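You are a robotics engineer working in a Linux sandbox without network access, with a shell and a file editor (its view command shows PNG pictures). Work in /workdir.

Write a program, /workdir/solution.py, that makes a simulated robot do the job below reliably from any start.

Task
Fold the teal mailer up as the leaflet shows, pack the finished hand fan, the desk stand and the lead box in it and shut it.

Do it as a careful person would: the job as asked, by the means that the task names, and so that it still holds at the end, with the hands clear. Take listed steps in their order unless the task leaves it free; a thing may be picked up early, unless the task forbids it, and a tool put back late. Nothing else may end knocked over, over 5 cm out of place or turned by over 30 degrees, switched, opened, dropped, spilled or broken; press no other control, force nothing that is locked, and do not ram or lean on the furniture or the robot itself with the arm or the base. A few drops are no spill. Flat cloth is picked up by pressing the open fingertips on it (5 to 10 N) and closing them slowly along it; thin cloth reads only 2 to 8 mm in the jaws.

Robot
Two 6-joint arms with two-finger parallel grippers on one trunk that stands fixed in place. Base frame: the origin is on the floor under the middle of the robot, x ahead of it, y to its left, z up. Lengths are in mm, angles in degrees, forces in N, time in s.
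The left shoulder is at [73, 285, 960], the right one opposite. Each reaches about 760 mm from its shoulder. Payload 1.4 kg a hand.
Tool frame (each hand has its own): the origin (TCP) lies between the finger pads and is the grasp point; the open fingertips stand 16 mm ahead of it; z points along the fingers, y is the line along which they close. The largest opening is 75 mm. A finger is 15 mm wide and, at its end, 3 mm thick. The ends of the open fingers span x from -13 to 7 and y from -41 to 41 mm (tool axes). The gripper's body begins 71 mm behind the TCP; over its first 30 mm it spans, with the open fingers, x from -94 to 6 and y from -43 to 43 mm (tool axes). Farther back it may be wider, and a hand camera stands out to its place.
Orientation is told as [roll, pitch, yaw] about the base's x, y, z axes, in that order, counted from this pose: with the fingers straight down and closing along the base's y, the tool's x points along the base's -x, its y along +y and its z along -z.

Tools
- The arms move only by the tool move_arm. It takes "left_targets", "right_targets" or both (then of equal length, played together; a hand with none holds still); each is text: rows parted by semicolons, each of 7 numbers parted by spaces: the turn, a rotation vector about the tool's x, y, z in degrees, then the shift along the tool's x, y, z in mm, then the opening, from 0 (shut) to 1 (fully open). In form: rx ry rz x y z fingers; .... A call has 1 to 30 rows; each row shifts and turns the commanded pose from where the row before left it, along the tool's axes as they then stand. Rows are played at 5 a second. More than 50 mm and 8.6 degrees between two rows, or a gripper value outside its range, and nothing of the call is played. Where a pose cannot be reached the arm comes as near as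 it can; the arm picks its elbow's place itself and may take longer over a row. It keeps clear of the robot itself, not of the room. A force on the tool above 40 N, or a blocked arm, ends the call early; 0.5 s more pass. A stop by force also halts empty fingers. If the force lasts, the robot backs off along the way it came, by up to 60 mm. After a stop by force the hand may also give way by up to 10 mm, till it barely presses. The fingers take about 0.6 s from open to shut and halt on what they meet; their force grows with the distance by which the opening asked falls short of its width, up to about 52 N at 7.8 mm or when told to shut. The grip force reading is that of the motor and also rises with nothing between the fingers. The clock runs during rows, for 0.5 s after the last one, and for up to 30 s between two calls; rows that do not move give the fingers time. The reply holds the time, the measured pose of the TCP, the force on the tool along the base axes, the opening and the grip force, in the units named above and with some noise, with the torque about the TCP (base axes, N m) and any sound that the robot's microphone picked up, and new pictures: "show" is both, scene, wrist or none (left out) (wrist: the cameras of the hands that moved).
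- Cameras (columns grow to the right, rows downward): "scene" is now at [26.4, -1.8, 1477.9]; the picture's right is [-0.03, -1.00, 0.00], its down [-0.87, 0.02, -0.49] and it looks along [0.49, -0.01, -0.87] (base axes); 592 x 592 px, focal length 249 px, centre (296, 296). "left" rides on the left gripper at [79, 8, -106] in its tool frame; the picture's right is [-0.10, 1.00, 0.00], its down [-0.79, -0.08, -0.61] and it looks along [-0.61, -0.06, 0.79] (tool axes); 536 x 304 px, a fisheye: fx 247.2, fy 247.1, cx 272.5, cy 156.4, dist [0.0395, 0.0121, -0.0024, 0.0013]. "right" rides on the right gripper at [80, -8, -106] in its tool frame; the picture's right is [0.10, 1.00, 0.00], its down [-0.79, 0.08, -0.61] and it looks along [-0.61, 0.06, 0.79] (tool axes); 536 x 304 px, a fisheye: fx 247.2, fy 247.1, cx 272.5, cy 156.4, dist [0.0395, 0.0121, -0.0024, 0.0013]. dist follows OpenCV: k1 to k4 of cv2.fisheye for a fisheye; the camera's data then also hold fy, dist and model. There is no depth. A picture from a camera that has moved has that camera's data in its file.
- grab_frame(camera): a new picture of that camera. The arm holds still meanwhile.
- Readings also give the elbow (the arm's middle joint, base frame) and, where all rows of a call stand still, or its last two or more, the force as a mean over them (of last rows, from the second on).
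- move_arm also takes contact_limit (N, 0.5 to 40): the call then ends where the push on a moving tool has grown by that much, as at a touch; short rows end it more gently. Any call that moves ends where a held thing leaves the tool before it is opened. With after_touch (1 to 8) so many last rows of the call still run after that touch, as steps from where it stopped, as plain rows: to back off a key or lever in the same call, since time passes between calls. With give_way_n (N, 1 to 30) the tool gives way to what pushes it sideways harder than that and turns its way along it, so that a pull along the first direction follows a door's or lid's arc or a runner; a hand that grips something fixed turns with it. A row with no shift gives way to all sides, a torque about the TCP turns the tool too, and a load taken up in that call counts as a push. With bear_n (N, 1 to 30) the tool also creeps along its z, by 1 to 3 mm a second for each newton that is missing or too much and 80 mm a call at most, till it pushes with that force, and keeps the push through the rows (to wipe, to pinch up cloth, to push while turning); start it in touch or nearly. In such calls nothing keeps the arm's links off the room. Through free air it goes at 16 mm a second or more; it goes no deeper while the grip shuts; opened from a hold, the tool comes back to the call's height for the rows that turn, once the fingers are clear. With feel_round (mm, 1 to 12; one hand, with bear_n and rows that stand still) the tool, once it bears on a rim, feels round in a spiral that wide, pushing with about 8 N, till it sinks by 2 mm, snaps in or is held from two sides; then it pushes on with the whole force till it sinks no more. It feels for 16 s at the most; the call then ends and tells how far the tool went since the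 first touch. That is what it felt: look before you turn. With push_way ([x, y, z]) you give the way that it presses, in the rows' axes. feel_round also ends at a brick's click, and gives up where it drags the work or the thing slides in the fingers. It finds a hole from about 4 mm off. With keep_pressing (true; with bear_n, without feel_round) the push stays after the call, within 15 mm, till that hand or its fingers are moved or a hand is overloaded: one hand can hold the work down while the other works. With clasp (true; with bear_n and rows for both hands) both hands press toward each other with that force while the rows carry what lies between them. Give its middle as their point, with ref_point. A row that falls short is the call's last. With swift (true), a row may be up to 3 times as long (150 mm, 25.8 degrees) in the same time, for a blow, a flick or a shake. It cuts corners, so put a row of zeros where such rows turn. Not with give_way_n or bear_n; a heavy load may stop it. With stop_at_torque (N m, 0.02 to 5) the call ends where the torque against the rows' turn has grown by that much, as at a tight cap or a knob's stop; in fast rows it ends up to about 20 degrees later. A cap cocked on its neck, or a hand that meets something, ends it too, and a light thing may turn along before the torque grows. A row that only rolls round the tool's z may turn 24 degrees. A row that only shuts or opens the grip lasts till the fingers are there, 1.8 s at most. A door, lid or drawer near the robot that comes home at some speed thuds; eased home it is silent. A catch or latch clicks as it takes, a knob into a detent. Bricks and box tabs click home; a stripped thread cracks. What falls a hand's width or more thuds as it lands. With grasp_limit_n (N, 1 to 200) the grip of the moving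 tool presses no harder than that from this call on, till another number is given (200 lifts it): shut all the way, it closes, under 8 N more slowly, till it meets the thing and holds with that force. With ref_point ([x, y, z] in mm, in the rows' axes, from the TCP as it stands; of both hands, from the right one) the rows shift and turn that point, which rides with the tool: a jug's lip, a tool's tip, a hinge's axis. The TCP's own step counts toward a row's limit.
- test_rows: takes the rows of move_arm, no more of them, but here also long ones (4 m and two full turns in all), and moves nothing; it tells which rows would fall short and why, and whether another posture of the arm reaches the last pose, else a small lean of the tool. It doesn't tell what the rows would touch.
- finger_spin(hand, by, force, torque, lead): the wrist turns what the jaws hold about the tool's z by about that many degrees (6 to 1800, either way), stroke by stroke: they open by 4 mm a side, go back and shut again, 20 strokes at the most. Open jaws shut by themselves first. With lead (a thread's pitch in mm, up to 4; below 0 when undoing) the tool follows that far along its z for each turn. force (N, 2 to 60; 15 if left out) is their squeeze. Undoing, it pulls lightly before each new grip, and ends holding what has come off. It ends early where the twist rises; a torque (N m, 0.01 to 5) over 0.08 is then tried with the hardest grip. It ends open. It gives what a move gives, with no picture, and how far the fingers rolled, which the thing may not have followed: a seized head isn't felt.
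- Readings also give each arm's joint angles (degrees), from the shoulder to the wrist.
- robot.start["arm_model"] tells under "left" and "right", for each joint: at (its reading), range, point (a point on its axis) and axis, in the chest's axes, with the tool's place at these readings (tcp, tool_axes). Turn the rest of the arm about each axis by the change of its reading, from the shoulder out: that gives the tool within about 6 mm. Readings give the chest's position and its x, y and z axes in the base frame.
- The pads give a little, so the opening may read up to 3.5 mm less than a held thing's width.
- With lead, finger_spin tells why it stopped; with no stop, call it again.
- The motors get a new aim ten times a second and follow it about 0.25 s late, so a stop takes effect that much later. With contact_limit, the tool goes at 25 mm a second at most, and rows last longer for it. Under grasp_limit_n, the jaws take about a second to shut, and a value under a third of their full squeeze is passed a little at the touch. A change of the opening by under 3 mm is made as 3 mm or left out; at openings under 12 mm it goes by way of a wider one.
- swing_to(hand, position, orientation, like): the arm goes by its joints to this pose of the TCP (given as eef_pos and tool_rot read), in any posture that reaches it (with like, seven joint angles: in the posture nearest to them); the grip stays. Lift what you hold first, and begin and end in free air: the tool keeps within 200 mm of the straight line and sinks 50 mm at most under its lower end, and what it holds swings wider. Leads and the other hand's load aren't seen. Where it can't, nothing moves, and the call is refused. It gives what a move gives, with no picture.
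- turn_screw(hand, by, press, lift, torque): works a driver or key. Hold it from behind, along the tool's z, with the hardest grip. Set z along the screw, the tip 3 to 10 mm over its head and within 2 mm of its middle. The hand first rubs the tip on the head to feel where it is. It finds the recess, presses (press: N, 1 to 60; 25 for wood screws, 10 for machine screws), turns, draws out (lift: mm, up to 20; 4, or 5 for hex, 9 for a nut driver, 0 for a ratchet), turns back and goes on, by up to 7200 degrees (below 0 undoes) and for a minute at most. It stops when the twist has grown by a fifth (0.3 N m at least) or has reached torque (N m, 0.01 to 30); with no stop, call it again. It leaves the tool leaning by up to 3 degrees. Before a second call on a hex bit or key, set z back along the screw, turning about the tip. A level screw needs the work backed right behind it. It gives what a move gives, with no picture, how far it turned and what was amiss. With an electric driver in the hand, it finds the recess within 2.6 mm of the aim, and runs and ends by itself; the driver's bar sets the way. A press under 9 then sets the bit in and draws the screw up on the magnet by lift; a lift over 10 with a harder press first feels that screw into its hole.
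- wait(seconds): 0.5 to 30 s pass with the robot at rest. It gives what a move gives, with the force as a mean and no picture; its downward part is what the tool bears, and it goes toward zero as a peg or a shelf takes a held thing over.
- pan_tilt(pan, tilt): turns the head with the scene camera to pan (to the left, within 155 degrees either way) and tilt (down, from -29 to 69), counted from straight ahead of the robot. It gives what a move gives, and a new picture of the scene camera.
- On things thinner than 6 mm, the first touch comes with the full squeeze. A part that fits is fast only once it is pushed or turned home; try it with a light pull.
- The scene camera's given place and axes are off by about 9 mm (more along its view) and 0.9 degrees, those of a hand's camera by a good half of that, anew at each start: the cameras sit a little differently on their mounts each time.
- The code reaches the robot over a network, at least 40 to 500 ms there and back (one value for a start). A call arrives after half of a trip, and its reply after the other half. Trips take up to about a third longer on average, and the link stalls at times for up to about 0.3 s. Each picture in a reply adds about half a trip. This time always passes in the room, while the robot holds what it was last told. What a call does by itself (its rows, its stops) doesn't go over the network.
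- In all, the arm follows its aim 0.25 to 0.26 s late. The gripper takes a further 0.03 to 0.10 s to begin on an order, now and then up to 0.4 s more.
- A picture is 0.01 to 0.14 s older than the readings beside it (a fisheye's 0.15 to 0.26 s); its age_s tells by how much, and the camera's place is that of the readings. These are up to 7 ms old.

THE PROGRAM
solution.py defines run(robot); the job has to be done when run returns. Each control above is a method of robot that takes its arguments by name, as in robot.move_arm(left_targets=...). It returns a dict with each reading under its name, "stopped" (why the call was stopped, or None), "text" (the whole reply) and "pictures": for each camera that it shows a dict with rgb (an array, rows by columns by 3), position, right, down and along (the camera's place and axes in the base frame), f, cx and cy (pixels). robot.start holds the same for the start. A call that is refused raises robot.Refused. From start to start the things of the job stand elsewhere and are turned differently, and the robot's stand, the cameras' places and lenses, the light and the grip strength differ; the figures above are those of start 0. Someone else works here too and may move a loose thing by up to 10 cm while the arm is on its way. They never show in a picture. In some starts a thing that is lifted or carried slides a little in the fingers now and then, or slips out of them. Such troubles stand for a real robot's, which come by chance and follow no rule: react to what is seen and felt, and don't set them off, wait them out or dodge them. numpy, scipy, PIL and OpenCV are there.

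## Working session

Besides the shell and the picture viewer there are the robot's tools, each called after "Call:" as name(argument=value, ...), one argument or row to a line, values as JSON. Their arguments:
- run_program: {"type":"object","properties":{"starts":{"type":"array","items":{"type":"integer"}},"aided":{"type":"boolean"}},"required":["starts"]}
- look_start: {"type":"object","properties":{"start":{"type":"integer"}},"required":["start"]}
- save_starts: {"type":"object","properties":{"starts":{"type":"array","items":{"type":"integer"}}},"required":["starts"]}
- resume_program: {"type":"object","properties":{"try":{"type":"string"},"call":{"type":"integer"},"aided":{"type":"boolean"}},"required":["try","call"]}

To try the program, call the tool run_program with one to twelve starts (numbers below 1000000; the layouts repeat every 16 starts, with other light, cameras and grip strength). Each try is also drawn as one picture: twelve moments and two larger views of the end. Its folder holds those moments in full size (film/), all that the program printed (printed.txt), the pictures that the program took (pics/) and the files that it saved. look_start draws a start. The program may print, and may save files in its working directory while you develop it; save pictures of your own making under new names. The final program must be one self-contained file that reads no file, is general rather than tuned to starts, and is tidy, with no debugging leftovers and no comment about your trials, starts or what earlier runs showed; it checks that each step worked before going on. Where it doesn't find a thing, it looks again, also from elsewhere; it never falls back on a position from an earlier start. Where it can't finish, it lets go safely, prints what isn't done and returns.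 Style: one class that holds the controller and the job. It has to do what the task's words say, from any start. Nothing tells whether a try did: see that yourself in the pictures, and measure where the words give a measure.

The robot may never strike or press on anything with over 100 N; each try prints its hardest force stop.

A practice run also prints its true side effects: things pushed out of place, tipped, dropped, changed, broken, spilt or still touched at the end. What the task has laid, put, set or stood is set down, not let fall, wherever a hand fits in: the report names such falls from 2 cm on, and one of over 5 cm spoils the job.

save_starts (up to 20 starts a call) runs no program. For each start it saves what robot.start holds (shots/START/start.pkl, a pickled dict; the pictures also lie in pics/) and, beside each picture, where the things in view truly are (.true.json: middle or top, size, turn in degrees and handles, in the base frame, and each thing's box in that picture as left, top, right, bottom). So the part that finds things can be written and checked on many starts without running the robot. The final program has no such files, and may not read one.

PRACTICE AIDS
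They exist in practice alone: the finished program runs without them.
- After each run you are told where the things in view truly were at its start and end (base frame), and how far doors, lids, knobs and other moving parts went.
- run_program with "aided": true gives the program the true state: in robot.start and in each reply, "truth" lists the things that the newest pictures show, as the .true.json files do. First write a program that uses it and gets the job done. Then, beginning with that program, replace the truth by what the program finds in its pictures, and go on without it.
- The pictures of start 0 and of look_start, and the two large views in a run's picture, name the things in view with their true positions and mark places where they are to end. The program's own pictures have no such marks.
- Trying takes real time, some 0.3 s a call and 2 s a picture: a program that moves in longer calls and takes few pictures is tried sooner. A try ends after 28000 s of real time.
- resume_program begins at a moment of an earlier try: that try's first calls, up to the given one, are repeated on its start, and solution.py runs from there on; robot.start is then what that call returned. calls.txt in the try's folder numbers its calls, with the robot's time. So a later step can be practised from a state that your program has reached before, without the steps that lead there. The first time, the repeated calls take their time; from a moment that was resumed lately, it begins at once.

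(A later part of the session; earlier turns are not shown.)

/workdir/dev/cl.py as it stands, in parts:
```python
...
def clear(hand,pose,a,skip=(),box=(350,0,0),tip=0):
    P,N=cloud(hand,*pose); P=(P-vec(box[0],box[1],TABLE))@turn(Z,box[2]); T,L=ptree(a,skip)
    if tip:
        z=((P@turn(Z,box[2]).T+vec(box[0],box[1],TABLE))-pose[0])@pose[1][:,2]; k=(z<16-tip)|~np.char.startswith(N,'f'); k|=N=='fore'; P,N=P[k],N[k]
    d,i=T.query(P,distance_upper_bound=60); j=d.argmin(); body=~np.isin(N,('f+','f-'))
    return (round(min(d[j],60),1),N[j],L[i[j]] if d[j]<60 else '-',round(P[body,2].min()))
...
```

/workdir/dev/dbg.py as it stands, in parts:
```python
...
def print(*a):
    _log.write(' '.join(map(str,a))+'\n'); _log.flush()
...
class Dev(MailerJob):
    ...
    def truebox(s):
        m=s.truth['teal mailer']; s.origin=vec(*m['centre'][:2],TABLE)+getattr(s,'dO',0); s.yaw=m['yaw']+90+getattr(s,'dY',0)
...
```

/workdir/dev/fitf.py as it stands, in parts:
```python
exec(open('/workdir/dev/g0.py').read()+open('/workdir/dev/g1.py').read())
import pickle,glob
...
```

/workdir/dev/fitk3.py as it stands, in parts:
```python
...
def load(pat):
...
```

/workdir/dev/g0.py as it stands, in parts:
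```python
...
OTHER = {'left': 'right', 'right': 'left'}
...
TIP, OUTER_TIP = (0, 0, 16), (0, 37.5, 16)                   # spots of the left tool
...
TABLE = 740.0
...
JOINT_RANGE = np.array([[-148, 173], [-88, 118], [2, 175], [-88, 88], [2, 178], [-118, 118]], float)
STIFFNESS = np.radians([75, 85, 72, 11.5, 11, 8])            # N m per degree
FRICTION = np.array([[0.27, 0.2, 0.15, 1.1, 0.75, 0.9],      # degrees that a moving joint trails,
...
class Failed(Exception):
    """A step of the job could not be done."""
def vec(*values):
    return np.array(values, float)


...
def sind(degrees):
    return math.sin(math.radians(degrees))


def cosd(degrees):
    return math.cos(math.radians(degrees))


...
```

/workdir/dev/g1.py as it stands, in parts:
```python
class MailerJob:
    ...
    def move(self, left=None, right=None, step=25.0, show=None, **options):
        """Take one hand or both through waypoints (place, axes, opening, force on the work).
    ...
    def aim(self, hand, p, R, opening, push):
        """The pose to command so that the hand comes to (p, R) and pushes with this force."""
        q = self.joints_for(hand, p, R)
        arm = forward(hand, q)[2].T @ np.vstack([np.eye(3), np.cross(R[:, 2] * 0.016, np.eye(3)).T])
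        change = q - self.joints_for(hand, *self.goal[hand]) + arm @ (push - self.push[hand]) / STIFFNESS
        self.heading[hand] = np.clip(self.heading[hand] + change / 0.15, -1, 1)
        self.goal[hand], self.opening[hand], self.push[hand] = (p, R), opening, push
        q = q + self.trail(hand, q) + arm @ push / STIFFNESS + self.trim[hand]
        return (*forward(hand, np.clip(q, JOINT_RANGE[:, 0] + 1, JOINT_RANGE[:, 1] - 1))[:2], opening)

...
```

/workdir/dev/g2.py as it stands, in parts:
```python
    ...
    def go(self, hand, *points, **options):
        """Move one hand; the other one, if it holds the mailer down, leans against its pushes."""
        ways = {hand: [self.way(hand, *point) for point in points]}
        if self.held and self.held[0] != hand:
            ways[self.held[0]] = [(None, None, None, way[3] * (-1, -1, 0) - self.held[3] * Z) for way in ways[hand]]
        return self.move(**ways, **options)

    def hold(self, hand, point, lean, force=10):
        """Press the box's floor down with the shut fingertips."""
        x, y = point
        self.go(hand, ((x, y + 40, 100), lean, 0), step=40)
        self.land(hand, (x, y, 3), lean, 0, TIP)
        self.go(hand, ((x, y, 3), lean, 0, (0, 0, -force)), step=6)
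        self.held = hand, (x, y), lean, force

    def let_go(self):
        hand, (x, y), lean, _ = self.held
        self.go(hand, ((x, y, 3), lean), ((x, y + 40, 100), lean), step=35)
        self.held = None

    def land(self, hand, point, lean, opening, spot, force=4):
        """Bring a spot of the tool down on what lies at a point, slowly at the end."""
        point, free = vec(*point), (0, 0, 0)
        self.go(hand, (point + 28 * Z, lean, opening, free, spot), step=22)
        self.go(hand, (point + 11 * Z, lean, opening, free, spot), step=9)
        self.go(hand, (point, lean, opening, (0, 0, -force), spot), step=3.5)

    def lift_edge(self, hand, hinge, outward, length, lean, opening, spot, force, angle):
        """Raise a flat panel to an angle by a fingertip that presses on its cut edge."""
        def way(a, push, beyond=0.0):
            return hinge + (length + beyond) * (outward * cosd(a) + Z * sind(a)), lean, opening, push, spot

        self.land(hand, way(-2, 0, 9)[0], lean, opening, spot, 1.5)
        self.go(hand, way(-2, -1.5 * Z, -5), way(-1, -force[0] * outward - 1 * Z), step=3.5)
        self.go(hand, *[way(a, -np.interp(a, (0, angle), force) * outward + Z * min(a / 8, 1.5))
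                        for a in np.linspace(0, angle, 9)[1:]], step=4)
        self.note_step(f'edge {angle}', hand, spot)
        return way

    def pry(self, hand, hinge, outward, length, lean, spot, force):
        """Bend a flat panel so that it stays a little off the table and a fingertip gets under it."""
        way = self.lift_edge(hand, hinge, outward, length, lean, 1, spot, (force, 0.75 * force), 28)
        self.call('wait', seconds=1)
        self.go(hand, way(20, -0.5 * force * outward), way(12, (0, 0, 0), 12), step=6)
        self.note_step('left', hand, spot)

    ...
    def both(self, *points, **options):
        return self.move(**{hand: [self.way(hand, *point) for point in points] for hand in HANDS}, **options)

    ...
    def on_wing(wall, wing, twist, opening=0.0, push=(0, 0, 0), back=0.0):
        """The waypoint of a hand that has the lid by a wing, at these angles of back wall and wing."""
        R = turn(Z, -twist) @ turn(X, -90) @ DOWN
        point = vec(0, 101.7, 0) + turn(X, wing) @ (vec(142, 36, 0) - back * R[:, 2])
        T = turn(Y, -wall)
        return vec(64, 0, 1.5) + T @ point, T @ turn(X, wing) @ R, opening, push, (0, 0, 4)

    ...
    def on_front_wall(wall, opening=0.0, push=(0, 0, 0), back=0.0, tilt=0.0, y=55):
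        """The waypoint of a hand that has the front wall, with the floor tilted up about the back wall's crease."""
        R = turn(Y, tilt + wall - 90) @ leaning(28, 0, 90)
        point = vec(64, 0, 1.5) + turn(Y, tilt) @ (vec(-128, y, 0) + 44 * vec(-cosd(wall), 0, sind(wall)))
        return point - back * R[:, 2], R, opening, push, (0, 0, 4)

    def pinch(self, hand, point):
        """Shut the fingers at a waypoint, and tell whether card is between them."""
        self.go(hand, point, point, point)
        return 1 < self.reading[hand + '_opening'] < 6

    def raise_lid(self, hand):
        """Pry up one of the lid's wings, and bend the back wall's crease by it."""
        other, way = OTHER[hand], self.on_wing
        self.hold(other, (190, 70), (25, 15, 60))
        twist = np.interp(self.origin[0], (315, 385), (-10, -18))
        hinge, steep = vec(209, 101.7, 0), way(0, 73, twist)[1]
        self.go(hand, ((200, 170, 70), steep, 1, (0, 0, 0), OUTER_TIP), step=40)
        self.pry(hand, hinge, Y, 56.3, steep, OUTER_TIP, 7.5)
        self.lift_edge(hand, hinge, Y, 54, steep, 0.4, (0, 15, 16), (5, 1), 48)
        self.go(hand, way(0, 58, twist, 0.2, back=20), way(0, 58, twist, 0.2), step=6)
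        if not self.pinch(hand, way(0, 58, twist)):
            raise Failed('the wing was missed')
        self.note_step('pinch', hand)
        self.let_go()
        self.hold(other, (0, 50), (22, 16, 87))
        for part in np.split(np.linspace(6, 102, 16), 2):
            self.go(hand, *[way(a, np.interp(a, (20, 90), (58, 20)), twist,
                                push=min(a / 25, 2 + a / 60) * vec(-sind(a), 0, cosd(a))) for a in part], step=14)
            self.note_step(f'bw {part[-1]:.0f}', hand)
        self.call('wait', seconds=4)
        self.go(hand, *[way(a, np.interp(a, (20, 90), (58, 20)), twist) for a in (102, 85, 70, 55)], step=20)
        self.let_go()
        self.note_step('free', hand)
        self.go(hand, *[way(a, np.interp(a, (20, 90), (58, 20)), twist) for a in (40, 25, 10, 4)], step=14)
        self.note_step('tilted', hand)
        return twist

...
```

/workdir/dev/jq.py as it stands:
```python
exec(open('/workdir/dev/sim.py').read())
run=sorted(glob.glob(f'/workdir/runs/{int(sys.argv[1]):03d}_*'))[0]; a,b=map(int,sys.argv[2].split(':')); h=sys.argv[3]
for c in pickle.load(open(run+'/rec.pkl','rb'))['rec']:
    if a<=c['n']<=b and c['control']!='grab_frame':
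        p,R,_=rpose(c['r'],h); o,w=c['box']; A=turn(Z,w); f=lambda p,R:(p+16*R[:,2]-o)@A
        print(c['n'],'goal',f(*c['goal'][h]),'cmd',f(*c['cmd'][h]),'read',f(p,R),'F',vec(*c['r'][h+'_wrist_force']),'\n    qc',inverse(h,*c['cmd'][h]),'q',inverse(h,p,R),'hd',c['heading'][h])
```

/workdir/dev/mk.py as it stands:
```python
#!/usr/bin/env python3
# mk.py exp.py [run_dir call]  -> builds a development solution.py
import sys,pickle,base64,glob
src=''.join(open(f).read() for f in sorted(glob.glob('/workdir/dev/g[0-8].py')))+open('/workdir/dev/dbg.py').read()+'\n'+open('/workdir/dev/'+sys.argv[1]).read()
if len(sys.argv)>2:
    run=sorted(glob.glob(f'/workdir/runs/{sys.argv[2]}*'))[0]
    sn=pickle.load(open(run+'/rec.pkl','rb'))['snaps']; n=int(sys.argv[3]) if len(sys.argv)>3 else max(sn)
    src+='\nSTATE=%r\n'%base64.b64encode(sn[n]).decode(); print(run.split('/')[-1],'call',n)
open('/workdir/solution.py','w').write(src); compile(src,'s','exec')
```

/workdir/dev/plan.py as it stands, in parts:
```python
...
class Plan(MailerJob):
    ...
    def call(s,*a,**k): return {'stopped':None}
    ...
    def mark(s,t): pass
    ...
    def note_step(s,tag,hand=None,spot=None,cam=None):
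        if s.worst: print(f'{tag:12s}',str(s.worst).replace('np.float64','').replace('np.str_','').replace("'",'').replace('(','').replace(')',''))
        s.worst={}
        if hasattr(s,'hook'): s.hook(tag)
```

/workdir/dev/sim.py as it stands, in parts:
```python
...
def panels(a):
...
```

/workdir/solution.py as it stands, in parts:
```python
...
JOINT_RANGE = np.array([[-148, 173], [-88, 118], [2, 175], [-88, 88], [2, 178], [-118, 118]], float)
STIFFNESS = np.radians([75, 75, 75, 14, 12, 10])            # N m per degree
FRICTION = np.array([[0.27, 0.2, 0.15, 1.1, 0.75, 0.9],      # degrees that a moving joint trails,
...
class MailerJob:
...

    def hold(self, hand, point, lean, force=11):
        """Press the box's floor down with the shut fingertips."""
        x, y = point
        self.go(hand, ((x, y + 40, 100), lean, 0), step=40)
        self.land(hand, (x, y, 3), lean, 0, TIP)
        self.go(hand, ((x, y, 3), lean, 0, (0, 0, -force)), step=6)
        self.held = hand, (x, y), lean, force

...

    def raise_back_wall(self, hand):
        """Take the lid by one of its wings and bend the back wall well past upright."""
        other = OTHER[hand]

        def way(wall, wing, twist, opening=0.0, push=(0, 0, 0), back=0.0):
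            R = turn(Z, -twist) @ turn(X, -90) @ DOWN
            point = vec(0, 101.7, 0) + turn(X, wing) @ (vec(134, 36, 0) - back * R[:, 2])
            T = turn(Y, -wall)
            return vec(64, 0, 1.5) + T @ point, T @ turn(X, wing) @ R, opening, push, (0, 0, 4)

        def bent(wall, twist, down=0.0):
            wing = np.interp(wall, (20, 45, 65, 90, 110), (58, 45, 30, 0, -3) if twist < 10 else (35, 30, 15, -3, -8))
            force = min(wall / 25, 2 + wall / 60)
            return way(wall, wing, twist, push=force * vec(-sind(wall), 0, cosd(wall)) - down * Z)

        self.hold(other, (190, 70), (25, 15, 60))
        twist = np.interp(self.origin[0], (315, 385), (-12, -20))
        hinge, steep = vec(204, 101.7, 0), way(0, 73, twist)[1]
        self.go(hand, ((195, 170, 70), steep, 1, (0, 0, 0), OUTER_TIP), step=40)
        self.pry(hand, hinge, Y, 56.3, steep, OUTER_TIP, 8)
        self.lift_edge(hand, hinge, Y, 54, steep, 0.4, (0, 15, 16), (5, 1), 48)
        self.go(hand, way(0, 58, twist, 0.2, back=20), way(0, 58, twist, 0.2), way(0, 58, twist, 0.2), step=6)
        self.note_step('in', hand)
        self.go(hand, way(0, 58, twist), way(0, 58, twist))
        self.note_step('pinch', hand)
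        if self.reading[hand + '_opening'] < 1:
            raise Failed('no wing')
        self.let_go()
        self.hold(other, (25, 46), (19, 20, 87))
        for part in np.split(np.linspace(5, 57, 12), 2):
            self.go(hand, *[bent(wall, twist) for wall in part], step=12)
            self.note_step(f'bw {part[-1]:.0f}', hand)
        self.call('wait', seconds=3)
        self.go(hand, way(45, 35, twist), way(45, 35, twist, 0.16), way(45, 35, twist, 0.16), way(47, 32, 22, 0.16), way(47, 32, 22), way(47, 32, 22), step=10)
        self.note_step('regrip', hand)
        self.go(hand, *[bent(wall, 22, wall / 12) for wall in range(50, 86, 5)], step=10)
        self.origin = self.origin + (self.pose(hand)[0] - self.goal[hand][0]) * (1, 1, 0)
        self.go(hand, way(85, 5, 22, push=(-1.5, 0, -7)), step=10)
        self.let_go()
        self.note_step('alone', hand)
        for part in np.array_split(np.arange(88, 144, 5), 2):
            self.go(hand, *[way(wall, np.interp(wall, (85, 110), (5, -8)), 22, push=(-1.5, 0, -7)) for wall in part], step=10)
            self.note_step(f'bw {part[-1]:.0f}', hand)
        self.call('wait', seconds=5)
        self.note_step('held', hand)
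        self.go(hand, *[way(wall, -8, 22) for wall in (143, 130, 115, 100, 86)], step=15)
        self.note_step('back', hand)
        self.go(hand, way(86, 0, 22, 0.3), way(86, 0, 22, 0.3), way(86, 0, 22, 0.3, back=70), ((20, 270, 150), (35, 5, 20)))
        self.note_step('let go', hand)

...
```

```bash
cd /workdir; python3 - <<'E'
s=open('dev/g2.py').read()
s=s[:s.index("    def raise_lid")]
s=s.replace("vec(142, 36, 0)","vec(138, 36, 0)")
s+='''    def raise_back_wall(self, hand):
        """Pry up one of the lid's wings, take the lid by it and bend the back wall as far as it goes."""
        other, way = OTHER[hand], self.on_wing

        def bent(wall, twist, down=0.0):
            wing = np.interp(wall, (20, 45, 65, 90, 110), (58, 45, 30, 0, -3) if twist < 10 else (35, 30, 15, -3, -8))
            return way(wall, wing, twist, push=min(wall / 25, 2 + wall / 60) * vec(-sind(wall), 0, cosd(wall)) - down * Z)

        self.hold(other, (190, 70), (25, 15, 60))
        twist = np.interp(self.origin[0], (315, 385), (-12, -20))
        hinge, steep = vec(206, 101.7, 0), way(0, 73, twist)[1]
        self.go(hand, ((197, 170, 70), steep, 1, (0, 0, 0), OUTER_TIP), step=40)
        self.pry(hand, hinge, Y, 56.3, steep, OUTER_TIP, 7.5)
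        self.lift_edge(hand, hinge, Y, 54, steep, 0.4, (0, 15, 16), (5, 1), 48)
        self.go(hand, way(0, 58, twist, 0.2, back=20), way(0, 58, twist, 0.2), step=6)
        if not self.pinch(hand, way(0, 58, twist)):
            raise Failed('the wing was missed')
        self.note_step('pinch', hand)
        self.let_go()
        self.hold(other, (25, 46), (19, 20, 87))
        self.go(hand, *[bent(wall, twist) for wall in np.linspace(5, 60, 12)], step=12)
        self.call('wait', seconds=3)
        self.note_step('bw 60', hand)
        self.go(hand, way(42, 35, twist), way(42, 35, twist, 0.16), way(42, 35, twist, 0.16), way(42, 32, 21, 0.16), step=10)
        if not self.pinch(hand, way(42, 32, 21)):
            raise Failed('the wing slipped')
        self.note_step('regrip', hand)
        self.go(hand, *[bent(wall, 21, wall / 14) for wall in range(48, 91, 6)], step=10)
        self.note_step('bw 90', hand)
        self.go(hand, way(90, 0, 21, push=(0, 0, -6)), step=10)
        self.let_go()
        self.note_step('alone', hand)
        for part in np.array_split(np.arange(96, 151, 6), 2):
            self.go(hand, *[way(a, np.interp(a, (90, 110), (0, -8)), 21, push=(0, 0, -7)) for a in part], step=12)
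            self.note_step(f'bw {part[-1]:.0f}', hand)
        self.call('wait', seconds=7)
        self.note_step('held', hand)
        self.go(hand, *[way(a, np.interp(a, (80, 110), (0, -8)), 21, push=(0, 0, -a / 40)) for a in (150, 130, 115, 100, 80)], step=18)
        self.note_step('back', hand)

    def raise_front_wall(self, hand):
        """Tip the mailer back by its lid, take the front wall, set the floor down and bend the wall past upright."""
        other, way, tilt = OTHER[hand], self.on_front_wall, 36
        self.origin = self.origin - 25 * X
        self.go(other, *[self.on_wing(a, np.interp(a, (50, 80), (25, 0)), 21) for a in (70, 60, 50, 38)], step=14)
        self.note_step('tipped', other)
        self.go(hand, way(25, 0.9, back=90, tilt=tilt), step=40)
        self.go(hand, way(25, 0.9, tilt=tilt), step=12)
        self.note_step('round', hand, cam=1)
        if not self.pinch(hand, way(25, tilt=tilt)):
            raise Failed('the front wall was missed')
        self.note_step('front pinch', hand)
        self.go(other, self.on_wing(45, 5, 21), step=14)
        self.go(other, *[self.on_wing(45, 5, 21, 0.3, back=back) for back in (0, 0, 60)], ((130, 300, 170), (25, 10, 20)), step=25)
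        self.note_step('released', hand)
        self.go(hand, *[way(90 - 65 * t / tilt, tilt=t, push=(0, 0, -4 + t / 10)) for t in np.linspace(tilt, 0, 5)[1:]], step=14)
        self.note_step('down', hand)
        self.go(hand, *[way(a, push=(0, 0, -6)) for a in (100, 110, 120)], step=10)
        self.call('wait', seconds=4)
        self.note_step('fw 120', hand)
        self.go(hand, *[way(a, push=(0, 0, -6)) for a in (110, 92)], step=14)
        self.note_step('fw 90', hand)
'''
open('dev/g2.py','w').write(s)
E
cat > dev/e12.py <<'E'
def exp(s):
    s.truebox(); s.raise_back_wall('left'); s.mark('bw'); s.raise_front_wall('right'); s.truebox()
E
cat > dev/t.py <<'E'
exec(open('/workdir/dev/plan.py').read())
s=Plan((385,0,0)); s.skip=tuple(k for k in panels({}) if k not in('row','riw','low','liw')); s.pinch=lambda h,p:s.go(h,p) or 1
s.raise_front_wall('right')
s=Plan((370,0,0))
for a in (90,100,110,120,130):
    p,R,*_=s.way('right',*s.on_front_wall(a)); print(a,[clear('right',(p,R,.05),dict(fw=a,bw=b),('fw','base','rfe'),s.box)[:3] for b in (76,66,56)])
E
python3 dev/t.py;  python3 dev/mk.py e12.py 032_start0 43
```

```text
tipped       {arms: 120, -, f+, slack: 19, l, -96, 399, 195, deck: 104, f-, l, box: 60, f+, -, l, -96, 399, 195, low: 82, l}
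round        {arms: 120, -, f+, slack: 21, r, -116, -393, 200, deck: 37, f+root, r, box: 60, f+, -, r, -116, -393, 200, low: 126, r}
front pinch  {arms: 120, -, f+, slack: 31, r, -55, -49, 105, deck: 58, plate, r, box: 60, f+, -, r, -55, -49, 105, low: 143, r}
released     {arms: 120, -, f+, slack: -99, l, 157, 126, 97, deck: 235, cam, l, box: 60, f+, -, l, 157, 126, 97, low: 57, l}
down         {arms: 120, -, f+, slack: 33, r, -62, -49, 90, deck: 56, plate, r, box: 60, f+, -, r, -62, -49, 90, low: 85, r}
fw 120       {arms: 120, -, f+, slack: 37, r, -47, -49, 30, deck: 96, plate, r, box: 58.9, f-, row, r, -47, -49, 30, low: 66, r}
fw 90        {arms: 120, -, f+, slack: 48, r, -62, -49, 34, deck: 82, plate, r, box: 60, f+, -, r, -52, -49, 32, low: 76, r}
90 [(60, np.str_('f+'), '-'), (60, np.str_('f+'), '-'), (60, np.str_('f+'), '-')]
100 [(np.float64(45.4), np.str_('m5'), np.str_('tf')), (60, np.str_('f+'), '-'), (60, np.str_('f+'), '-')]
110 [(np.float64(3.1), np.str_('m5'), np.str_('tf')), (np.float64(36.1), np.str_('m5'), np.str_('lid')), (60, np.str_('f+'), '-')]
120 [(np.float64(0.7), np.str_('l4'), np.str_('tf')), (np.float64(0.8), np.str_('m5'), np.str_('lid')), (np.float64(23.3), np.str_('m5'), np.str_('lid'))]
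130 [(np.float64(0.4), np.str_('motor'), np.str_('lid')), (np.float64(0.5), np.str_('l4'), np.str_('tf')), (np.float64(0.6), np.str_('m5'), np.str_('lid'))]
032_start0 call 43
```

```bash
cd /workdir; python3 - <<'E'
s=open('dev/g2.py').read()
s=s.replace("""        self.go(other, self.on_wing(45, 5, 21), step=14)
        self.go(other, *[self.on_wing(45, 5, 21, 0.3, back=back) for back in (0, 0, 60)], ((130, 300, 170), (25, 10, 20)), step=25)
""","""        self.go(other, *[self.on_wing(38, 28, 21, 0.3, back=back) for back in (0, 0, 45)], ((130, 270, 170), (35, 10, 20)), step=25)
""").replace("(100, 110, 120)","(98, 106, 114)").replace("for a in (110, 92)]","for a in (104, 92)]").replace("np.interp(a, (50, 80), (25, 0))","np.interp(a, (50, 80), (28, 0))")
open('dev/g2.py','w').write(s)
E
python3 dev/mk.py e12.py 032_start0 43
```

```text
032_start0 call 43
```

Call:
resume_program(
  try="032_start0",
  call=43,
  aided=true,
)

```text
start 0: the program ran to its end; ended at 107 s after 23 calls; force stops 0; side effects: fan box lid is still touched; picture: runs/039_start0/film.png
truly, at the start (base frame, mm): teal mailer middle [402.0, -107.0, 741.0], turned -88.0 degrees; finished hand fan middle [641.0, 224.0, 762.0], turned 95.0 degrees; teal mailer inside top [406.0, -107.0, 743.0], turned -88.0 degrees; desk stand middle [478.0, -407.0, 753.0], turned -51.0 degrees; lead box middle [575.0, -397.0, 751.0], turned 175.0 degrees; teal mailer left front ear middle [303.0, 29.0, 741.0], turned to -0.0 degrees (shut 90.0, open 0.0); teal mailer front wall middle [306.0, -109.0, 741.0], turned to 0.0 degrees (shut 90.0, open 0.0); teal mailer left outer wall middle [398.0, 39.0, 741.0], turned to 0.0 degrees (shut 90.0, open 0.0); teal mailer left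 wall top middle [397.0, 75.0, 741.0], turned to 0.0 degrees (shut 90.0, open 0.0); teal mailer left inner wall middle [396.0, 110.0, 741.0], turned to 0.0 degrees (shut 90.0, open 0.0); teal mailer left back ear middle [493.0, 35.0, 741.0], turned to 0.0 degrees (shut 90.0, open 0.0); folded orange t-shirt middle [510.0, -624.0, 769.0], turned -89.0 degrees; teal mailer right front ear middle [311.0, -248.0, 741.0], turned to -0.0 degrees (shut 90.0, open 0.0); folded orange t-shirt middle [516.0, -632.0, 749.0], turned -91.0 degrees; teal mailer back wall middle [499.0, -104.0, 741.0], turned to -0.0 degrees (shut 90.0, open 0.0); teal mailer right outer wall middle [406.0, -253.0, 741.0], turned to 0.0 degrees (shut 90.0, open 0.0)
truly, at the end (base frame, mm): teal mailer middle [378.0, -16.0, 742.0], turned -91.0 degrees; finished hand fan middle [641.0, 224.0, 762.0], turned 95.0 degrees; teal mailer inside top [382.0, -16.0, 743.0], turned -91.0 degrees; lead box middle [575.0, -397.0, 751.0], turned 175.0 degrees; teal mailer lid middle [569.0, -18.0, 741.0], turned to 0.0 degrees (shut 90.0, open 0.0); teal mailer left lid wing middle [572.0, 108.0, 741.0], turned to 0.0 degrees (shut 90.0, open 0.0); teal mailer back wall middle [474.0, -17.0, 741.0], turned to -0.0 degrees (shut 90.0, open 0.0); teal mailer right lid wing middle [568.0, -145.0, 742.0], turned to 0.2 degrees (shut 90.0, open 0.0); teal mailer tuck flap middle [660.0, -20.0, 742.0], turned to 0.2 degrees (shut 90.0, open 0.0); teal mailer left back ear middle [475.0, 122.0, 742.0], turned to 0.1 degrees (shut 90.0, open 0.0); teal mailer right back ear middle [471.0, -156.0, 742.0], turned to 0.1 degrees (shut 90.0, open 0.0); teal mailer left outer wall middle [380.0, 130.0, 742.0], turned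 to -0.0 degrees (shut 90.0, open 0.0); teal mailer left wall top middle [380.0, 166.0, 742.0], turned to 0.5 degrees (shut 90.0, open 0.0); teal mailer left inner wall middle [381.0, 201.0, 742.0], turned to -0.0 degrees (shut 90.0, open 0.0); teal mailer right outer wall middle [376.0, -162.0, 741.0], turned to 0.0 degrees (shut 90.0, open 0.0); teal mailer right wall top middle [375.0, -198.0, 742.0], turned to 0.2 degrees (shut 90.0, open 0.0)
truly, parts that move: teal mailer left front ear turns from 90 (shut) to 0 (open) degrees: -0 at the start, -0 to -0 on the way, 0 at the end; teal mailer front wall turns from 90 (shut) to 0 (open) degrees: 0 at the start, 0 to 0 on the way, 0 at the end; teal mailer left outer wall turns from 90 (shut) to 0 (open) degrees: 0 at the start, 0 to 0 on the way, -0 at the end; teal mailer left wall top turns from 90 (shut) to 0 (open) degrees: 0 at the start, 0 to 0.6 on the way, 0.5 at the end; teal mailer left inner wall turns from 90 (shut) to 0 (open) degrees: 0 at the start, 0 to 0 on the way, -0 at the end; teal mailer left back ear turns from 90 (shut) to 0 (open) degrees: 0 at the start, 0 to 0.1 on the way, 0.1 at the end; teal mailer right front ear turns from 90 (shut) to 0 (open) degrees: -0 at the start, -0 to -0 on the way, 0 at the end; teal mailer back wall turns from 90 (shut) to 0 (open) degrees: -0 at the start, -0 to -0 on the way, -0 at the end
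```

```bash
cd /workdir; cat runs/039*/log.txt
```

```text
[55 87s] edge 28: l [202.2 106.7  39.2] e=[ -3.8 -44.7  12.8] r=6.8 F=[-0.  -0.4 -1.6] o=74.6 | box 377 -15 742 -1 0 
[58 91s] left: l [210.3 165.4  17.7] e=[ 4.3 -3.1  3.5] r=1.1 F=[ 3.  -0.6 -0.1] o=74.6 | box 377 -15 742 -1 0 
[64 103s] edge 48: l [208.6 127.6  51. ] e=[  2.6 -10.2  10.9] r=2.0 F=[-1.4  1.  -1.7] o=30.0 | box 378 -16 742 -1 0 
EXC Failed('the wing was missed') ['run:734', 'exp:740', 'raise_back_wall:640']
== MARK end call 66 t 106.7
```

```bash
cd /workdir; python3 dev/jq.py 39 48:55 left | grep goal;  python3 dev/jq.py 39 47:55 right | grep goal; echo; python3 dev/jq.py 32 50:55 left | grep goal;  python3 dev/jq.py 32 48:48 right | grep goal; python3 - <<'E'
import pickle
for c in pickle.load(open('runs/039_start0/rec.pkl','rb'))['rec'][:14]:
    T={t['name'].replace('teal mailer ',''):t for t in c['r'].get('truth') or []}
    print(c['n'],T.get('teal mailer',{}).get('centre'),T.get('teal mailer',{}).get('yaw'),end='; ')
E
```

```text
48 goal [ -3.5 190.5 110. ] cmd [ -9.8 195.1 121.1] read [-13.8 196.8 113. ] F [ 0.1  0.  -0.6] 
49 goal [197.  134.1  81. ] cmd [184.7 147.1  66.8] read [183.7 141.9  73.2] F [-4.   1.1 -0.5] 
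50 goal [206.  131.1  36.7] cmd [204.8 140.2  23.9] read [194.2 138.9  28.4] F [-4.2  1.   0.1] 
51 goal [206.  131.1  19.7] cmd [193.1 142.9  -3.7] read [193.5 139.   10.4] F [0.4 0.2 1.4] 
52 goal [206.  131.1   8.7] cmd [187.5 146.1 -22. ] read [195.5 139.4   7.4] F [-3.9  0.8  6.7] 
53 goal [206.  122.1  10. ] cmd [198.1  72.9  32.5] read [194.6 102.6  14.1] F [ 1.7  0.7 -1.6] 
54 goal [206.  115.5  37.4] cmd [200.2  82.5  68.7] read [191.   83.   44.5] F [ 0.  -0.4 -1.6] 
47 goal [190. -70.   3.] cmd [165.1 -66.1 -34.7] read [184.1 -58.9   4.3] F [-3.  -2.1  7.6] 
48 goal [190. -70.   3.] cmd [126.2 -83.9 -63.7] read [182.8 -59.7   2.8] F [-1.2 -1.  12.7] 
49 goal [190. -70.   3.] cmd [126.2 -83.9 -63.7] read [182.8 -59.7   2.7] F [-0.3 -0.6 13.9] 
50 goal [190. -70.   3.] cmd [126.2 -83.9 -63.7] read [182.8 -59.7   2.7] F [ 0.3  0.  14.6] 
51 goal [190. -70.   3.] cmd [126.2 -83.9 -63.7] read [182.8 -59.7   2.7] F [-0.8  0.  15. ] 
52 goal [190. -70.   3.] cmd [126.2 -83.9 -63.7] read [182.9 -59.7   2.6] F [ 0.9 -0.2 13.5] 
53 goal [190. -70.   3.] cmd [158.3 -13.7 -10.4] read [174.1 -30.7   6.2] F [-1.2 -1.6  0.6] 
54 goal [190. -70.   3.] cmd [142.7 -45.2 -32.9] read [170.6 -24.2   5.4] F [1.9 1.6 6.5] 

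50 goal [204.  130.1  39. ] cmd [202.4 137.5  26.3] read [189.5 139.1  27.5] F [-4.5  1.6 -0.9] 
51 goal [204.  130.1  22. ] cmd [190.8 140.3  -1.3] read [191.5 138.7  12.4] F [ 0.6 -0.1  0.6] 
52 goal [204.  130.1  11. ] cmd [185.2 142.7 -19.9] read [191.8 138.6   7.4] F [0.  0.2 7. ] 
53 goal [204.  122.1  11. ] cmd [178.7  81.8   3.6] read [191.3 128.5   7.9] F [-3.9  8.2  4.3] 
54 goal [204.  115.5  37.4] cmd [196.7  81.1  69. ] read [192.8 122.5  34.9] F [-0.4  6.3 -1.7] 
48 goal [190. -70.   3.] cmd [135.7 -80.4 -71. ] read [183.2 -59.1   2.3] F [-2.9 -1.2 16.3] 
44 [382.0, -6.0, 742.0] -88.0; 45 [382.0, -6.0, 742.0] -88.0; 46 [382.0, -6.0, 742.0] -88.0; 47 [382.0, -6.0, 742.0] -88.0; 48 [382.0, -6.0, 742.0] -88.0; 49 [382.0, -6.0, 742.0] -88.0; 50 [382.0, -6.0, 742.0] -88.0; 51 [382.0, -6.0, 742.0] -88.0; 52 [382.0, -6.0, 742.0] -88.0; 53 [379.0, -18.0, 742.0] -91.0; 54 [377.0, -15.0, 742.0] -91.0; 55 [377.0, -15.0, 742.0] -91.0; 56 [377.0, -15.0, 742.0] -91.0; 57 [377.0, -15.0, 742.0] -91.0; 
```

```bash
cd /workdir
python3 - <<'E'
s=open('dev/g0.py').read()
s=s.replace("np.radians([75, 85, 72, 11.5, 11, 8])","np.radians([75, 75, 75, 14, 12, 10])")
open('dev/g0.py','w').write(s)
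s=open('dev/g1.py').read()
s=s.replace(" + arm @ (push - self.push[hand]) / STIFFNESS\n","\n")
open('dev/g1.py','w').write(s)
s=open('dev/g2.py').read()
a=s.index('        """Move one hand; the other one'); b=s.index("    def hold(")
s=s[:a]+"        return self.move(**{hand: [self.way(hand, *point) for point in points]}, **options)\n\n"+s[b:]
s=s.replace("force=10)","force=11)").replace("OUTER_TIP, 7.5)","OUTER_TIP, 8)")
s=s.replace("""        self.land(hand, way(-2, 0, 9)[0], lean, opening, spot, 1.5)
        self.go(hand, way(-2, -1.5 * Z, -5), way(-1, -force[0] * outward - 1 * Z), step=3.5)
""","""        self.land(hand, way(0, 0, 8)[0], lean, opening, spot, 1.5)
        self.go(hand, way(0, -force[0] * outward - 1 * Z), step=4)
""")
open('dev/g2.py','w').write(s)
E
python3 dev/mk.py e12.py 032_start0 43
```

```text
032_start0 call 43
```

Call:
resume_program(
  try="032_start0",
  call=43,
  aided=true,
)

```text
start 0: the program ran to its end; ended at 163 s after 56 calls; force stops 0; side effects: fan box left dust is still touched; picture: runs/040_start0/film.png
truly, at the start (base frame, mm): teal mailer middle [402.0, -107.0, 741.0], turned -88.0 degrees; finished hand fan middle [641.0, 224.0, 762.0], turned 95.0 degrees; teal mailer inside top [406.0, -107.0, 743.0], turned -88.0 degrees; desk stand middle [478.0, -407.0, 753.0], turned -51.0 degrees; lead box middle [575.0, -397.0, 751.0], turned 175.0 degrees; teal mailer left front ear middle [303.0, 29.0, 741.0], turned to -0.0 degrees (shut 90.0, open 0.0); teal mailer front wall middle [306.0, -109.0, 741.0], turned to 0.0 degrees (shut 90.0, open 0.0); teal mailer left outer wall middle [398.0, 39.0, 741.0], turned to 0.0 degrees (shut 90.0, open 0.0); teal mailer left wall top middle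 [397.0, 75.0, 741.0], turned to 0.0 degrees (shut 90.0, open 0.0); teal mailer left inner wall middle [396.0, 110.0, 741.0], turned to 0.0 degrees (shut 90.0, open 0.0); teal mailer left back ear middle [493.0, 35.0, 741.0], turned to 0.0 degrees (shut 90.0, open 0.0); folded orange t-shirt middle [510.0, -624.0, 769.0], turned -89.0 degrees; teal mailer right front ear middle [311.0, -248.0, 741.0], turned to -0.0 degrees (shut 90.0, open 0.0); folded orange t-shirt middle [516.0, -632.0, 749.0], turned -91.0 degrees; teal mailer back wall middle [499.0, -104.0, 741.0], turned to -0.0 degrees (shut 90.0, open 0.0); teal mailer right outer wall middle [406.0, -253.0, 741.0], turned to 0.0 degrees (shut 90.0, open 0.0)
truly, at the end (base frame, mm): teal mailer middle [379.0, -41.0, 769.0], turned -83.0 degrees; finished hand fan middle [641.0, 224.0, 762.0], turned 95.0 degrees; teal mailer inside top [384.0, -41.0, 769.0], turned -83.0 degrees; desk stand middle [478.0, -407.0, 753.0], turned -51.0 degrees; lead box middle [575.0, -397.0, 751.0], turned 175.0 degrees; teal mailer left lid wing middle [515.0, 101.0, 834.0], turned to 21.1 degrees (shut 90.0, open 0.0); teal mailer front wall middle [292.0, -53.0, 808.0], turned to -0.2 degrees (shut 90.0, open 0.0); teal mailer left back ear middle [447.0, 107.0, 762.0], turned to -9.6 degrees (shut 90.0, open 0.0); teal mailer right front ear middle [310.0, -190.0, 806.0], turned to 1.3 degrees (shut 90.0, open 0.0); teal mailer left front ear middle [280.0, 83.0, 820.0], turned to 23.2 degrees (shut 90.0, open 0.0); teal mailer left inner wall middle [369.0, 168.0, 809.0], turned to 0.5 degrees (shut 90.0, open 0.0); teal mailer lid middle [535.0, -22.0, 825.0], turned to 0.2 degrees (shut 90.0, open 0.0); teal mailer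 left wall top middle [368.0, 135.0, 796.0], turned to 0.9 degrees (shut 90.0, open 0.0); teal mailer left outer wall middle [366.0, 102.0, 783.0], turned to 22.0 degrees (shut 90.0, open 0.0); teal mailer tuck flap middle [605.0, -15.0, 882.0], turned to -1.4 degrees (shut 90.0, open 0.0); teal mailer right outer wall middle [398.0, -186.0, 768.0], turned to 1.5 degrees (shut 90.0, open 0.0)
truly, parts that move: teal mailer left front ear turns from 90 (shut) to 0 (open) degrees: -0 at the start, -0 to 44.2 on the way, 23.2 at the end; teal mailer front wall turns from 90 (shut) to 0 (open) degrees: 0 at the start, -3 to 0.1 on the way, -0.2 at the end; teal mailer left outer wall turns from 90 (shut) to 0 (open) degrees: 0 at the start, 0 to 44.3 on the way, 22 at the end; teal mailer left wall top turns from 90 (shut) to 0 (open) degrees: 0 at the start, 0 to 6 on the way, 0.9 at the end; teal mailer left inner wall turns from 90 (shut) to 0 (open) degrees: 0 at the start, 0 to 0.5 on the way, 0.5 at the end; teal mailer left back ear turns from 90 (shut) to 0 (open) degrees: 0 at the start, -48.1 to 0.1 on the way, -9.6 at the end; teal mailer right front ear turns from 90 (shut) to 0 (open) degrees: -0 at the start, -0 to 1.6 on the way, 1.3 at the end; teal mailer back wall turns from 90 (shut) to 0 (open) degrees: -0 at the start, -0 to 137.1 on the way, 63.2 at the end
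```

```bash
cd /workdir; cat runs/040*/log.txt
```

```text
[55 86s] edge 28: l [205.6 146.8  35. ] e=[-0.4 -4.6  8.5] r=0.2 F=[-0.3  5.3 -0.9] o=75.0 | box 382 -6 742 2 0 lwing=31
[58 90s] left: l [209.5 163.7  20.3] e=[ 3.5 -4.8  6.1] r=1.3 F=[ 3.4 -0.1 -0.3] o=74.6 | box 382 -6 742 2 0 lwing=12
[64 100s] edge 48: l [205.5 138.8  40.2] e=[-0.5  1.   0.1] r=0.7 F=[-0.9  1.9 -2.9] o=30.2 | box 382 -6 742 2 0 lwing=46
[67 104s] pinch: l [212.8 117.3  28.6] e=[6.7 2.5 6.1] r=1.4 F=[-4.6  3.4  4.1] o=2.1 | box 382 -6 742 2 0 lwing=57
[76 122s] bw 60: l [127.9 122.9 131.7] e=[4.8 0.7 0.3] r=5.0 F=[ 3.9 -2.5 -2.3] o=2.1 | box 382 -11 741 2 0 bw=56 lwing=36
[79 127s] regrip: l [163.1 127.4 104.3] e=[8.6 4.7 3.6] r=1.5 F=[-2.1  0.8  1.5] o=2.2 | box 384 -10 741 1 0 bw=36 lwing=34 l=6
[81 132s] bw 90: l [ 72.5 136.7 133.8] e=[ 7.2 10.2 -1.4] r=2.2 F=[4.5 4.9 5.3] o=2.1 | box 384 -10 741 1 0 bw=83 l=8
[84 135s] alone: l [ 69.5 130.3 133.5] e=[ 5.5  3.8 -1.7] r=1.0 F=[2.9 2.4 3.5] o=2.1 | box 378 -16 741 -1 0 bw=82 lwing=3 l=8
[86 138s] bw 120: l [ 14.4 133.  127.7] e=[14.3  6.8  8.7] r=3.1 F=[ 3.4  0.3 11.8] o=2.3 | box 434 -26 764 20 8 bw=114 lwing=-24 low=2 lwt=6 l=4 tf=-6
[88 140s] bw 150: l [-33.  132.2  75.9] e=[17.   6.   4.5] r=3.5 F=[ 3.8 -0.6  8.1] o=2.3 | box 469 -2 820 38 44 bw=137 fw=-3 lbe=-48 lfe=44 lwing=-58 low=44 l=2
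[90 148s] held: l [-33.3 132.4  75.7] e=[16.8  6.1  4.4] r=3.8 F=[2.2 1.1 7.6] o=2.3 | box 469 -2 821 38 44 bw=137 fw=-3 lbe=-48 lfe=44 lwing=-59 low=44 l=2
[92 153s] back: l [ 95.  122.7 140.4] e=[ 7.8 -3.8  7.2] r=3.6 F=[-2.9 -1.7  0.8] o=2.1 | box 447 -47 745 27 2 bw=84 lbe=-26 lwing=-26 low=22
== MARK bw call 92 t 152.6
[94 156s] tipped: l [174.  119.1 108.1] e=[11.8 -4.5 15.1] r=4.2 F=[-2.5 -1.1  0.6] o=2.1 | box 383 -41 768 7 23 bw=63 lbe=-8 lwing=21 low=22
[97 160s] round: r [-57.6 -44.7 106.7] e=[-1.8  4.7  0.8] r=1.0 F=[-2.7 -2.1  0.3] o=67.0 | box 379 -41 769 7 24 bw=63 lbe=-10 lfe=23 lwing=21 low=22
EXC Failed('the front wall was missed') ['run:730', 'exp:736', 'raise_front_wall:670']
== MARK end call 99 t 162.4
```

```bash
cd /workdir
python3 - <<'E'
s=open('dev/g2.py').read()
a=s.index("        self.go(hand, *[bent(wall, 21, wall / 14)"); b=s.index("    def raise_front_wall")
s=s[:a]+'''        self.go(hand, bent(50, 21), bent(58, 21), bent(66, 21), step=10)
        self.call('wait', seconds=2)
        self.go(hand, way(50, 25, 21), step=10)
        self.let_go()
        self.go(other, ((110, 250, 170), (45, 0, 10), 0.8), way(52, 15, 21, 0.8, back=55), step=35)
        self.go(other, way(52, 12, 21, 0.8), step=14)
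        self.note_step('round', other, cam=1)
        if not self.pinch(other, way(52, 12, 21)):
            raise Failed('the second wing was missed')
        self.note_step('two', other)
        self.both(*[way(a, (80 - a) / 2, 21, push=(0, 0, -a / 40)) for a in (60, 70, 80)], step=12)
        self.origin, self.yaw = vec(x, 0, TABLE), 0.0
        self.both(way(80, 0, 21, push=(0, 0, -1.5)), step=12)
        self.note_step('carried', hand)
        for part in np.array_split(np.arange(90, 151, 6), 2):
            self.both(*[way(a, np.interp(a, (90, 110), (0, -6)), 21, push=(0, 0, -4)) for a in part], step=12)
            self.note_step(f'bw {part[-1]:.0f}', hand)
        self.call('wait', seconds=7)
        self.note_step('held', other)
        self.both(*[way(a, np.interp(a, (80, 110), (0, -6)), 21, push=(0, 0, -a / 70)) for a in (150, 130, 115, 100, 80)], step=18)
        self.note_step('back', hand)

'''+s[b:]
s=s.replace("def raise_back_wall(self, hand):","def raise_back_wall(self, hand, x):")
s=s.replace("""        self.origin = self.origin - 25 * X
        self.go(other, *[self.on_wing(a, np.interp(a, (50, 80), (28, 0)), 21) for a in (70, 60, 50, 38)], step=14)
        self.note_step('tipped', other)
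        self.go(hand, way(25, 0.9, back=90, tilt=tilt), step=40)
""","""        self.origin = self.origin - 25 * X
        self.both(*[self.on_wing(a, np.interp(a, (50, 80), (28, 0)), 21) for a in (70, 60, 50, 38)], step=14)
        self.note_step('tipped', other)
        self.go(hand, *[self.on_wing(38, 28, 21, 0.3, back=back) for back in (0, 0, 45)], ((100, 270, 200), (35, 10, 20)), step=25)
        self.go(hand, way(25, 0.9, back=90, tilt=tilt), step=40)
""")
open('dev/g2.py','w').write(s)
E
cat > dev/e12.py <<'E'
def exp(s):
    s.truebox(); s.raise_back_wall('left',390); s.mark('bw'); s.raise_front_wall('right'); s.truebox()
E
cat > dev/t.py <<'E'
exec(open('/workdir/dev/plan.py').read())
s=Plan((383,0,0)); s.skip=tuple(k for k in panels({}) if k not in('row','riw','low','liw')); s.pinch=lambda h,p:s.go(h,p) or 1
s.raise_back_wall('left',390);s.raise_front_wall('right')
E
python3 dev/t.py | cut -c1-150 | tail -18;  python3 dev/mk.py e12.py 032_start0 43
```

```text
left         {arms: 86, f-root, f+root, slack: 36, l, 206, 118, 30, deck: 272, cam, l, box: 60, f+, -, l, 206, 118, 30, low: 57, l}
edge 48      {arms: 113, f-root, f+root, slack: 36, l, 206, 123, 44, deck: 272, cam, l, box: 60, f+, -, l, 206, 149, 32, low: 42, l}
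pinch        {arms: 120, -, f+, slack: 44, l, 206, 114, 22, deck: 266, cam, l, box: 60, f+, -, l, 199, 124, 38, low: 53, l}
bw 60        {arms: 120, -, f+, slack: -3, l, 123, 122, 131, deck: 127, l4, l, box: 21.1, cam, liw, l, 123, 122, 131, low: 24, l}
regrip       {arms: 120, -, f+, slack: 13, l, 141, 122, 119, deck: 155, l4, l, box: 26.1, cam, liw, l, 141, 122, 119, low: 29, l}
round        {arms: 120, -, f+, slack: 0, r, 110, -249, 170, deck: 142, l4, r, box: 55.0, f+, row, r, 25, -46, 3, low: 45, r}
two          {arms: 120, -, f+, slack: 17, r, 142, -125, 110, deck: 282, fore, r, box: 60, f+, -, r, 142, -125, 110, low: 78, r}
carried      {arms: 120, -, f+, slack: 19, l, 107, 126, 127, deck: 259, plate, l, box: 60, f+, -, l, 127, 126, 119, low: 78, l}
bw 120       {arms: 120, -, f+, slack: 19, l, 64, 126, 135, deck: 141, plate, l, box: 60, f+, -, l, 64, 126, 135, low: 81, r}
bw 150       {arms: 120, -, f+, slack: 9, l, -50, 126, 70, deck: 24, l4, l, box: 52.3, plate, liw, l, -50, 126, 70, low: 52, l}
back         {arms: 120, -, f+, slack: 9, l, -50, 126, 70, deck: 24, l4, l, box: 52.3, plate, liw, l, -50, 126, 70, low: 52, l}
tipped       {arms: 120, -, f+, slack: 21, l, 105, 126, 128, deck: 238, cam, r, box: 60, f+, -, l, 105, 126, 128, low: 83, l}
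round        {arms: 120, -, f+, slack: 16, r, 162, -160, 118, deck: 41, f+root, r, box: 60, f+, -, r, 162, -123, 92, low: 102, r}
front pinch  {arms: 120, -, f+, slack: 31, r, -55, -49, 105, deck: 63, plate, r, box: 60, f+, -, r, -55, -49, 105, low: 143, r}
released     {arms: 120, -, f+, slack: 16, l, 162, 160, 118, deck: 232, cam, l, box: 60, f+, -, l, 162, 123, 92, low: 102, l}
down         {arms: 120, -, f+, slack: 34, r, -62, -49, 90, deck: 61, plate, r, box: 60, f+, -, r, -62, -49, 90, low: 85, r}
fw 120       {arms: 120, -, f+, slack: 44, r, -50, -49, 32, deck: 98, plate, r, box: 60, f+, -, r, -59, -49, 34, low: 73, r}
fw 90        {arms: 120, -, f+, slack: 49, r, -62, -49, 34, deck: 87, plate, r, box: 60, f+, -, r, -55, -49, 33, low: 80, r}
032_start0 call 43
```

```bash
cd /workdir; sed -i 's/((110, 250, 170), (45, 0, 10), 0.8)/((70, 210, 150), (45, 0, 20), 0.8)/' dev/g2.py;  python3 dev/mk.py e12.py 032_start0 43
```

```text
032_start0 call 43
```

Call:
resume_program(
  try="032_start0",
  call=43,
  aided=true,
)

```text
start 0: the program ran to its end; ended at 197 s after 75 calls; force stops 0; side effects: fan box front is still touched; picture: runs/041_start0/film.png
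truly, at the start (base frame, mm): teal mailer middle [402.0, -107.0, 741.0], turned -88.0 degrees; finished hand fan middle [641.0, 224.0, 762.0], turned 95.0 degrees; teal mailer inside top [406.0, -107.0, 743.0], turned -88.0 degrees; desk stand middle [478.0, -407.0, 753.0], turned -51.0 degrees; lead box middle [575.0, -397.0, 751.0], turned 175.0 degrees; teal mailer left front ear middle [303.0, 29.0, 741.0], turned to -0.0 degrees (shut 90.0, open 0.0); teal mailer front wall middle [306.0, -109.0, 741.0], turned to 0.0 degrees (shut 90.0, open 0.0); teal mailer left outer wall middle [398.0, 39.0, 741.0], turned to 0.0 degrees (shut 90.0, open 0.0); teal mailer left wall top middle [397.0, 75.0, 741.0], turned to 0.0 degrees (shut 90.0, open 0.0); teal mailer left inner wall middle [396.0, 110.0, 741.0], turned to 0.0 degrees (shut 90.0, open 0.0); teal mailer left back ear middle [493.0, 35.0, 741.0], turned to 0.0 degrees (shut 90.0, open 0.0); folded orange t-shirt middle [510.0, -624.0, 769.0], turned -89.0 degrees; teal mailer right front ear middle [311.0, -248.0, 741.0], turned to -0.0 degrees (shut 90.0, open 0.0); folded orange t-shirt middle [516.0, -632.0, 749.0], turned -91.0 degrees; teal mailer back wall middle [499.0, -104.0, 741.0], turned to -0.0 degrees (shut 90.0, open 0.0); teal mailer right outer wall middle [406.0, -253.0, 741.0], turned to 0.0 degrees (shut 90.0, open 0.0)
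truly, at the end (base frame, mm): teal mailer middle [348.0, -68.0, 746.0], turned -91.0 degrees; finished hand fan middle [641.0, 224.0, 762.0], turned 95.0 degrees; teal mailer inside top [352.0, -68.0, 748.0], turned -91.0 degrees; lead box middle [575.0, -397.0, 751.0], turned 175.0 degrees; teal mailer front wall middle [286.0, -68.0, 779.0], turned to 93.9 degrees (shut 90.0, open 0.0); teal mailer right front ear middle [283.0, -207.0, 772.0], turned to -3.0 degrees (shut 90.0, open 0.0); teal mailer left front ear middle [288.0, 70.0, 783.0], turned to 0.8 degrees (shut 90.0, open 0.0); teal mailer back wall middle [441.0, -70.0, 762.0], turned to 27.9 degrees (shut 90.0, open 0.0); teal mailer right outer wall middle [346.0, -214.0, 742.0], turned to 2.3 degrees (shut 90.0, open 0.0); teal mailer left outer wall middle [350.0, 78.0, 752.0], turned to -0.1 degrees (shut 90.0, open 0.0); teal mailer right wall top middle [345.0, -250.0, 742.0], turned to 1.0 degrees (shut 90.0, open 0.0); teal mailer left wall top middle [351.0, 114.0, 754.0], turned to 0.4 degrees (shut 90.0, open 0.0); teal mailer lid middle [473.0, -74.0, 839.0], turned to 59.0 degrees (shut 90.0, open 0.0); teal mailer right back ear middle [437.0, -208.0, 756.0], turned to 1.3 degrees (shut 90.0, open 0.0); teal mailer left back ear middle [442.0, 69.0, 767.0], turned to 0.1 degrees (shut 90.0, open 0.0); teal mailer right inner wall middle [345.0, -285.0, 743.0], turned to 1.0 degrees (shut 90.0, open 0.0)
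truly, parts that move: teal mailer left front ear turns from 90 (shut) to 0 (open) degrees: -0 at the start, -0 to 0.8 on the way, 0.8 at the end; teal mailer front wall turns from 90 (shut) to 0 (open) degrees: 0 at the start, 0 to 110.7 on the way, 93.9 at the end; teal mailer left outer wall turns from 90 (shut) to 0 (open) degrees: 0 at the start, -0.1 to 2.4 on the way, -0.1 at the end; teal mailer left wall top turns from 90 (shut) to 0 (open) degrees: 0 at the start, 0 to 0.5 on the way, 0.4 at the end; teal mailer left inner wall turns from 90 (shut) to 0 (open) degrees: 0 at the start, 0 to 0 on the way, -0 at the end; teal mailer left back ear turns from 90 (shut) to 0 (open) degrees: 0 at the start, 0 to 0.1 on the way, 0.1 at the end; teal mailer right front ear turns from 90 (shut) to 0 (open) degrees: -0 at the start, -5.7 to 0.1 on the way, -3 at the end; teal mailer back wall turns from 90 (shut) to 0 (open) degrees: -0 at the start, -0 to 59.3 on the way, 27.9 at the end
```

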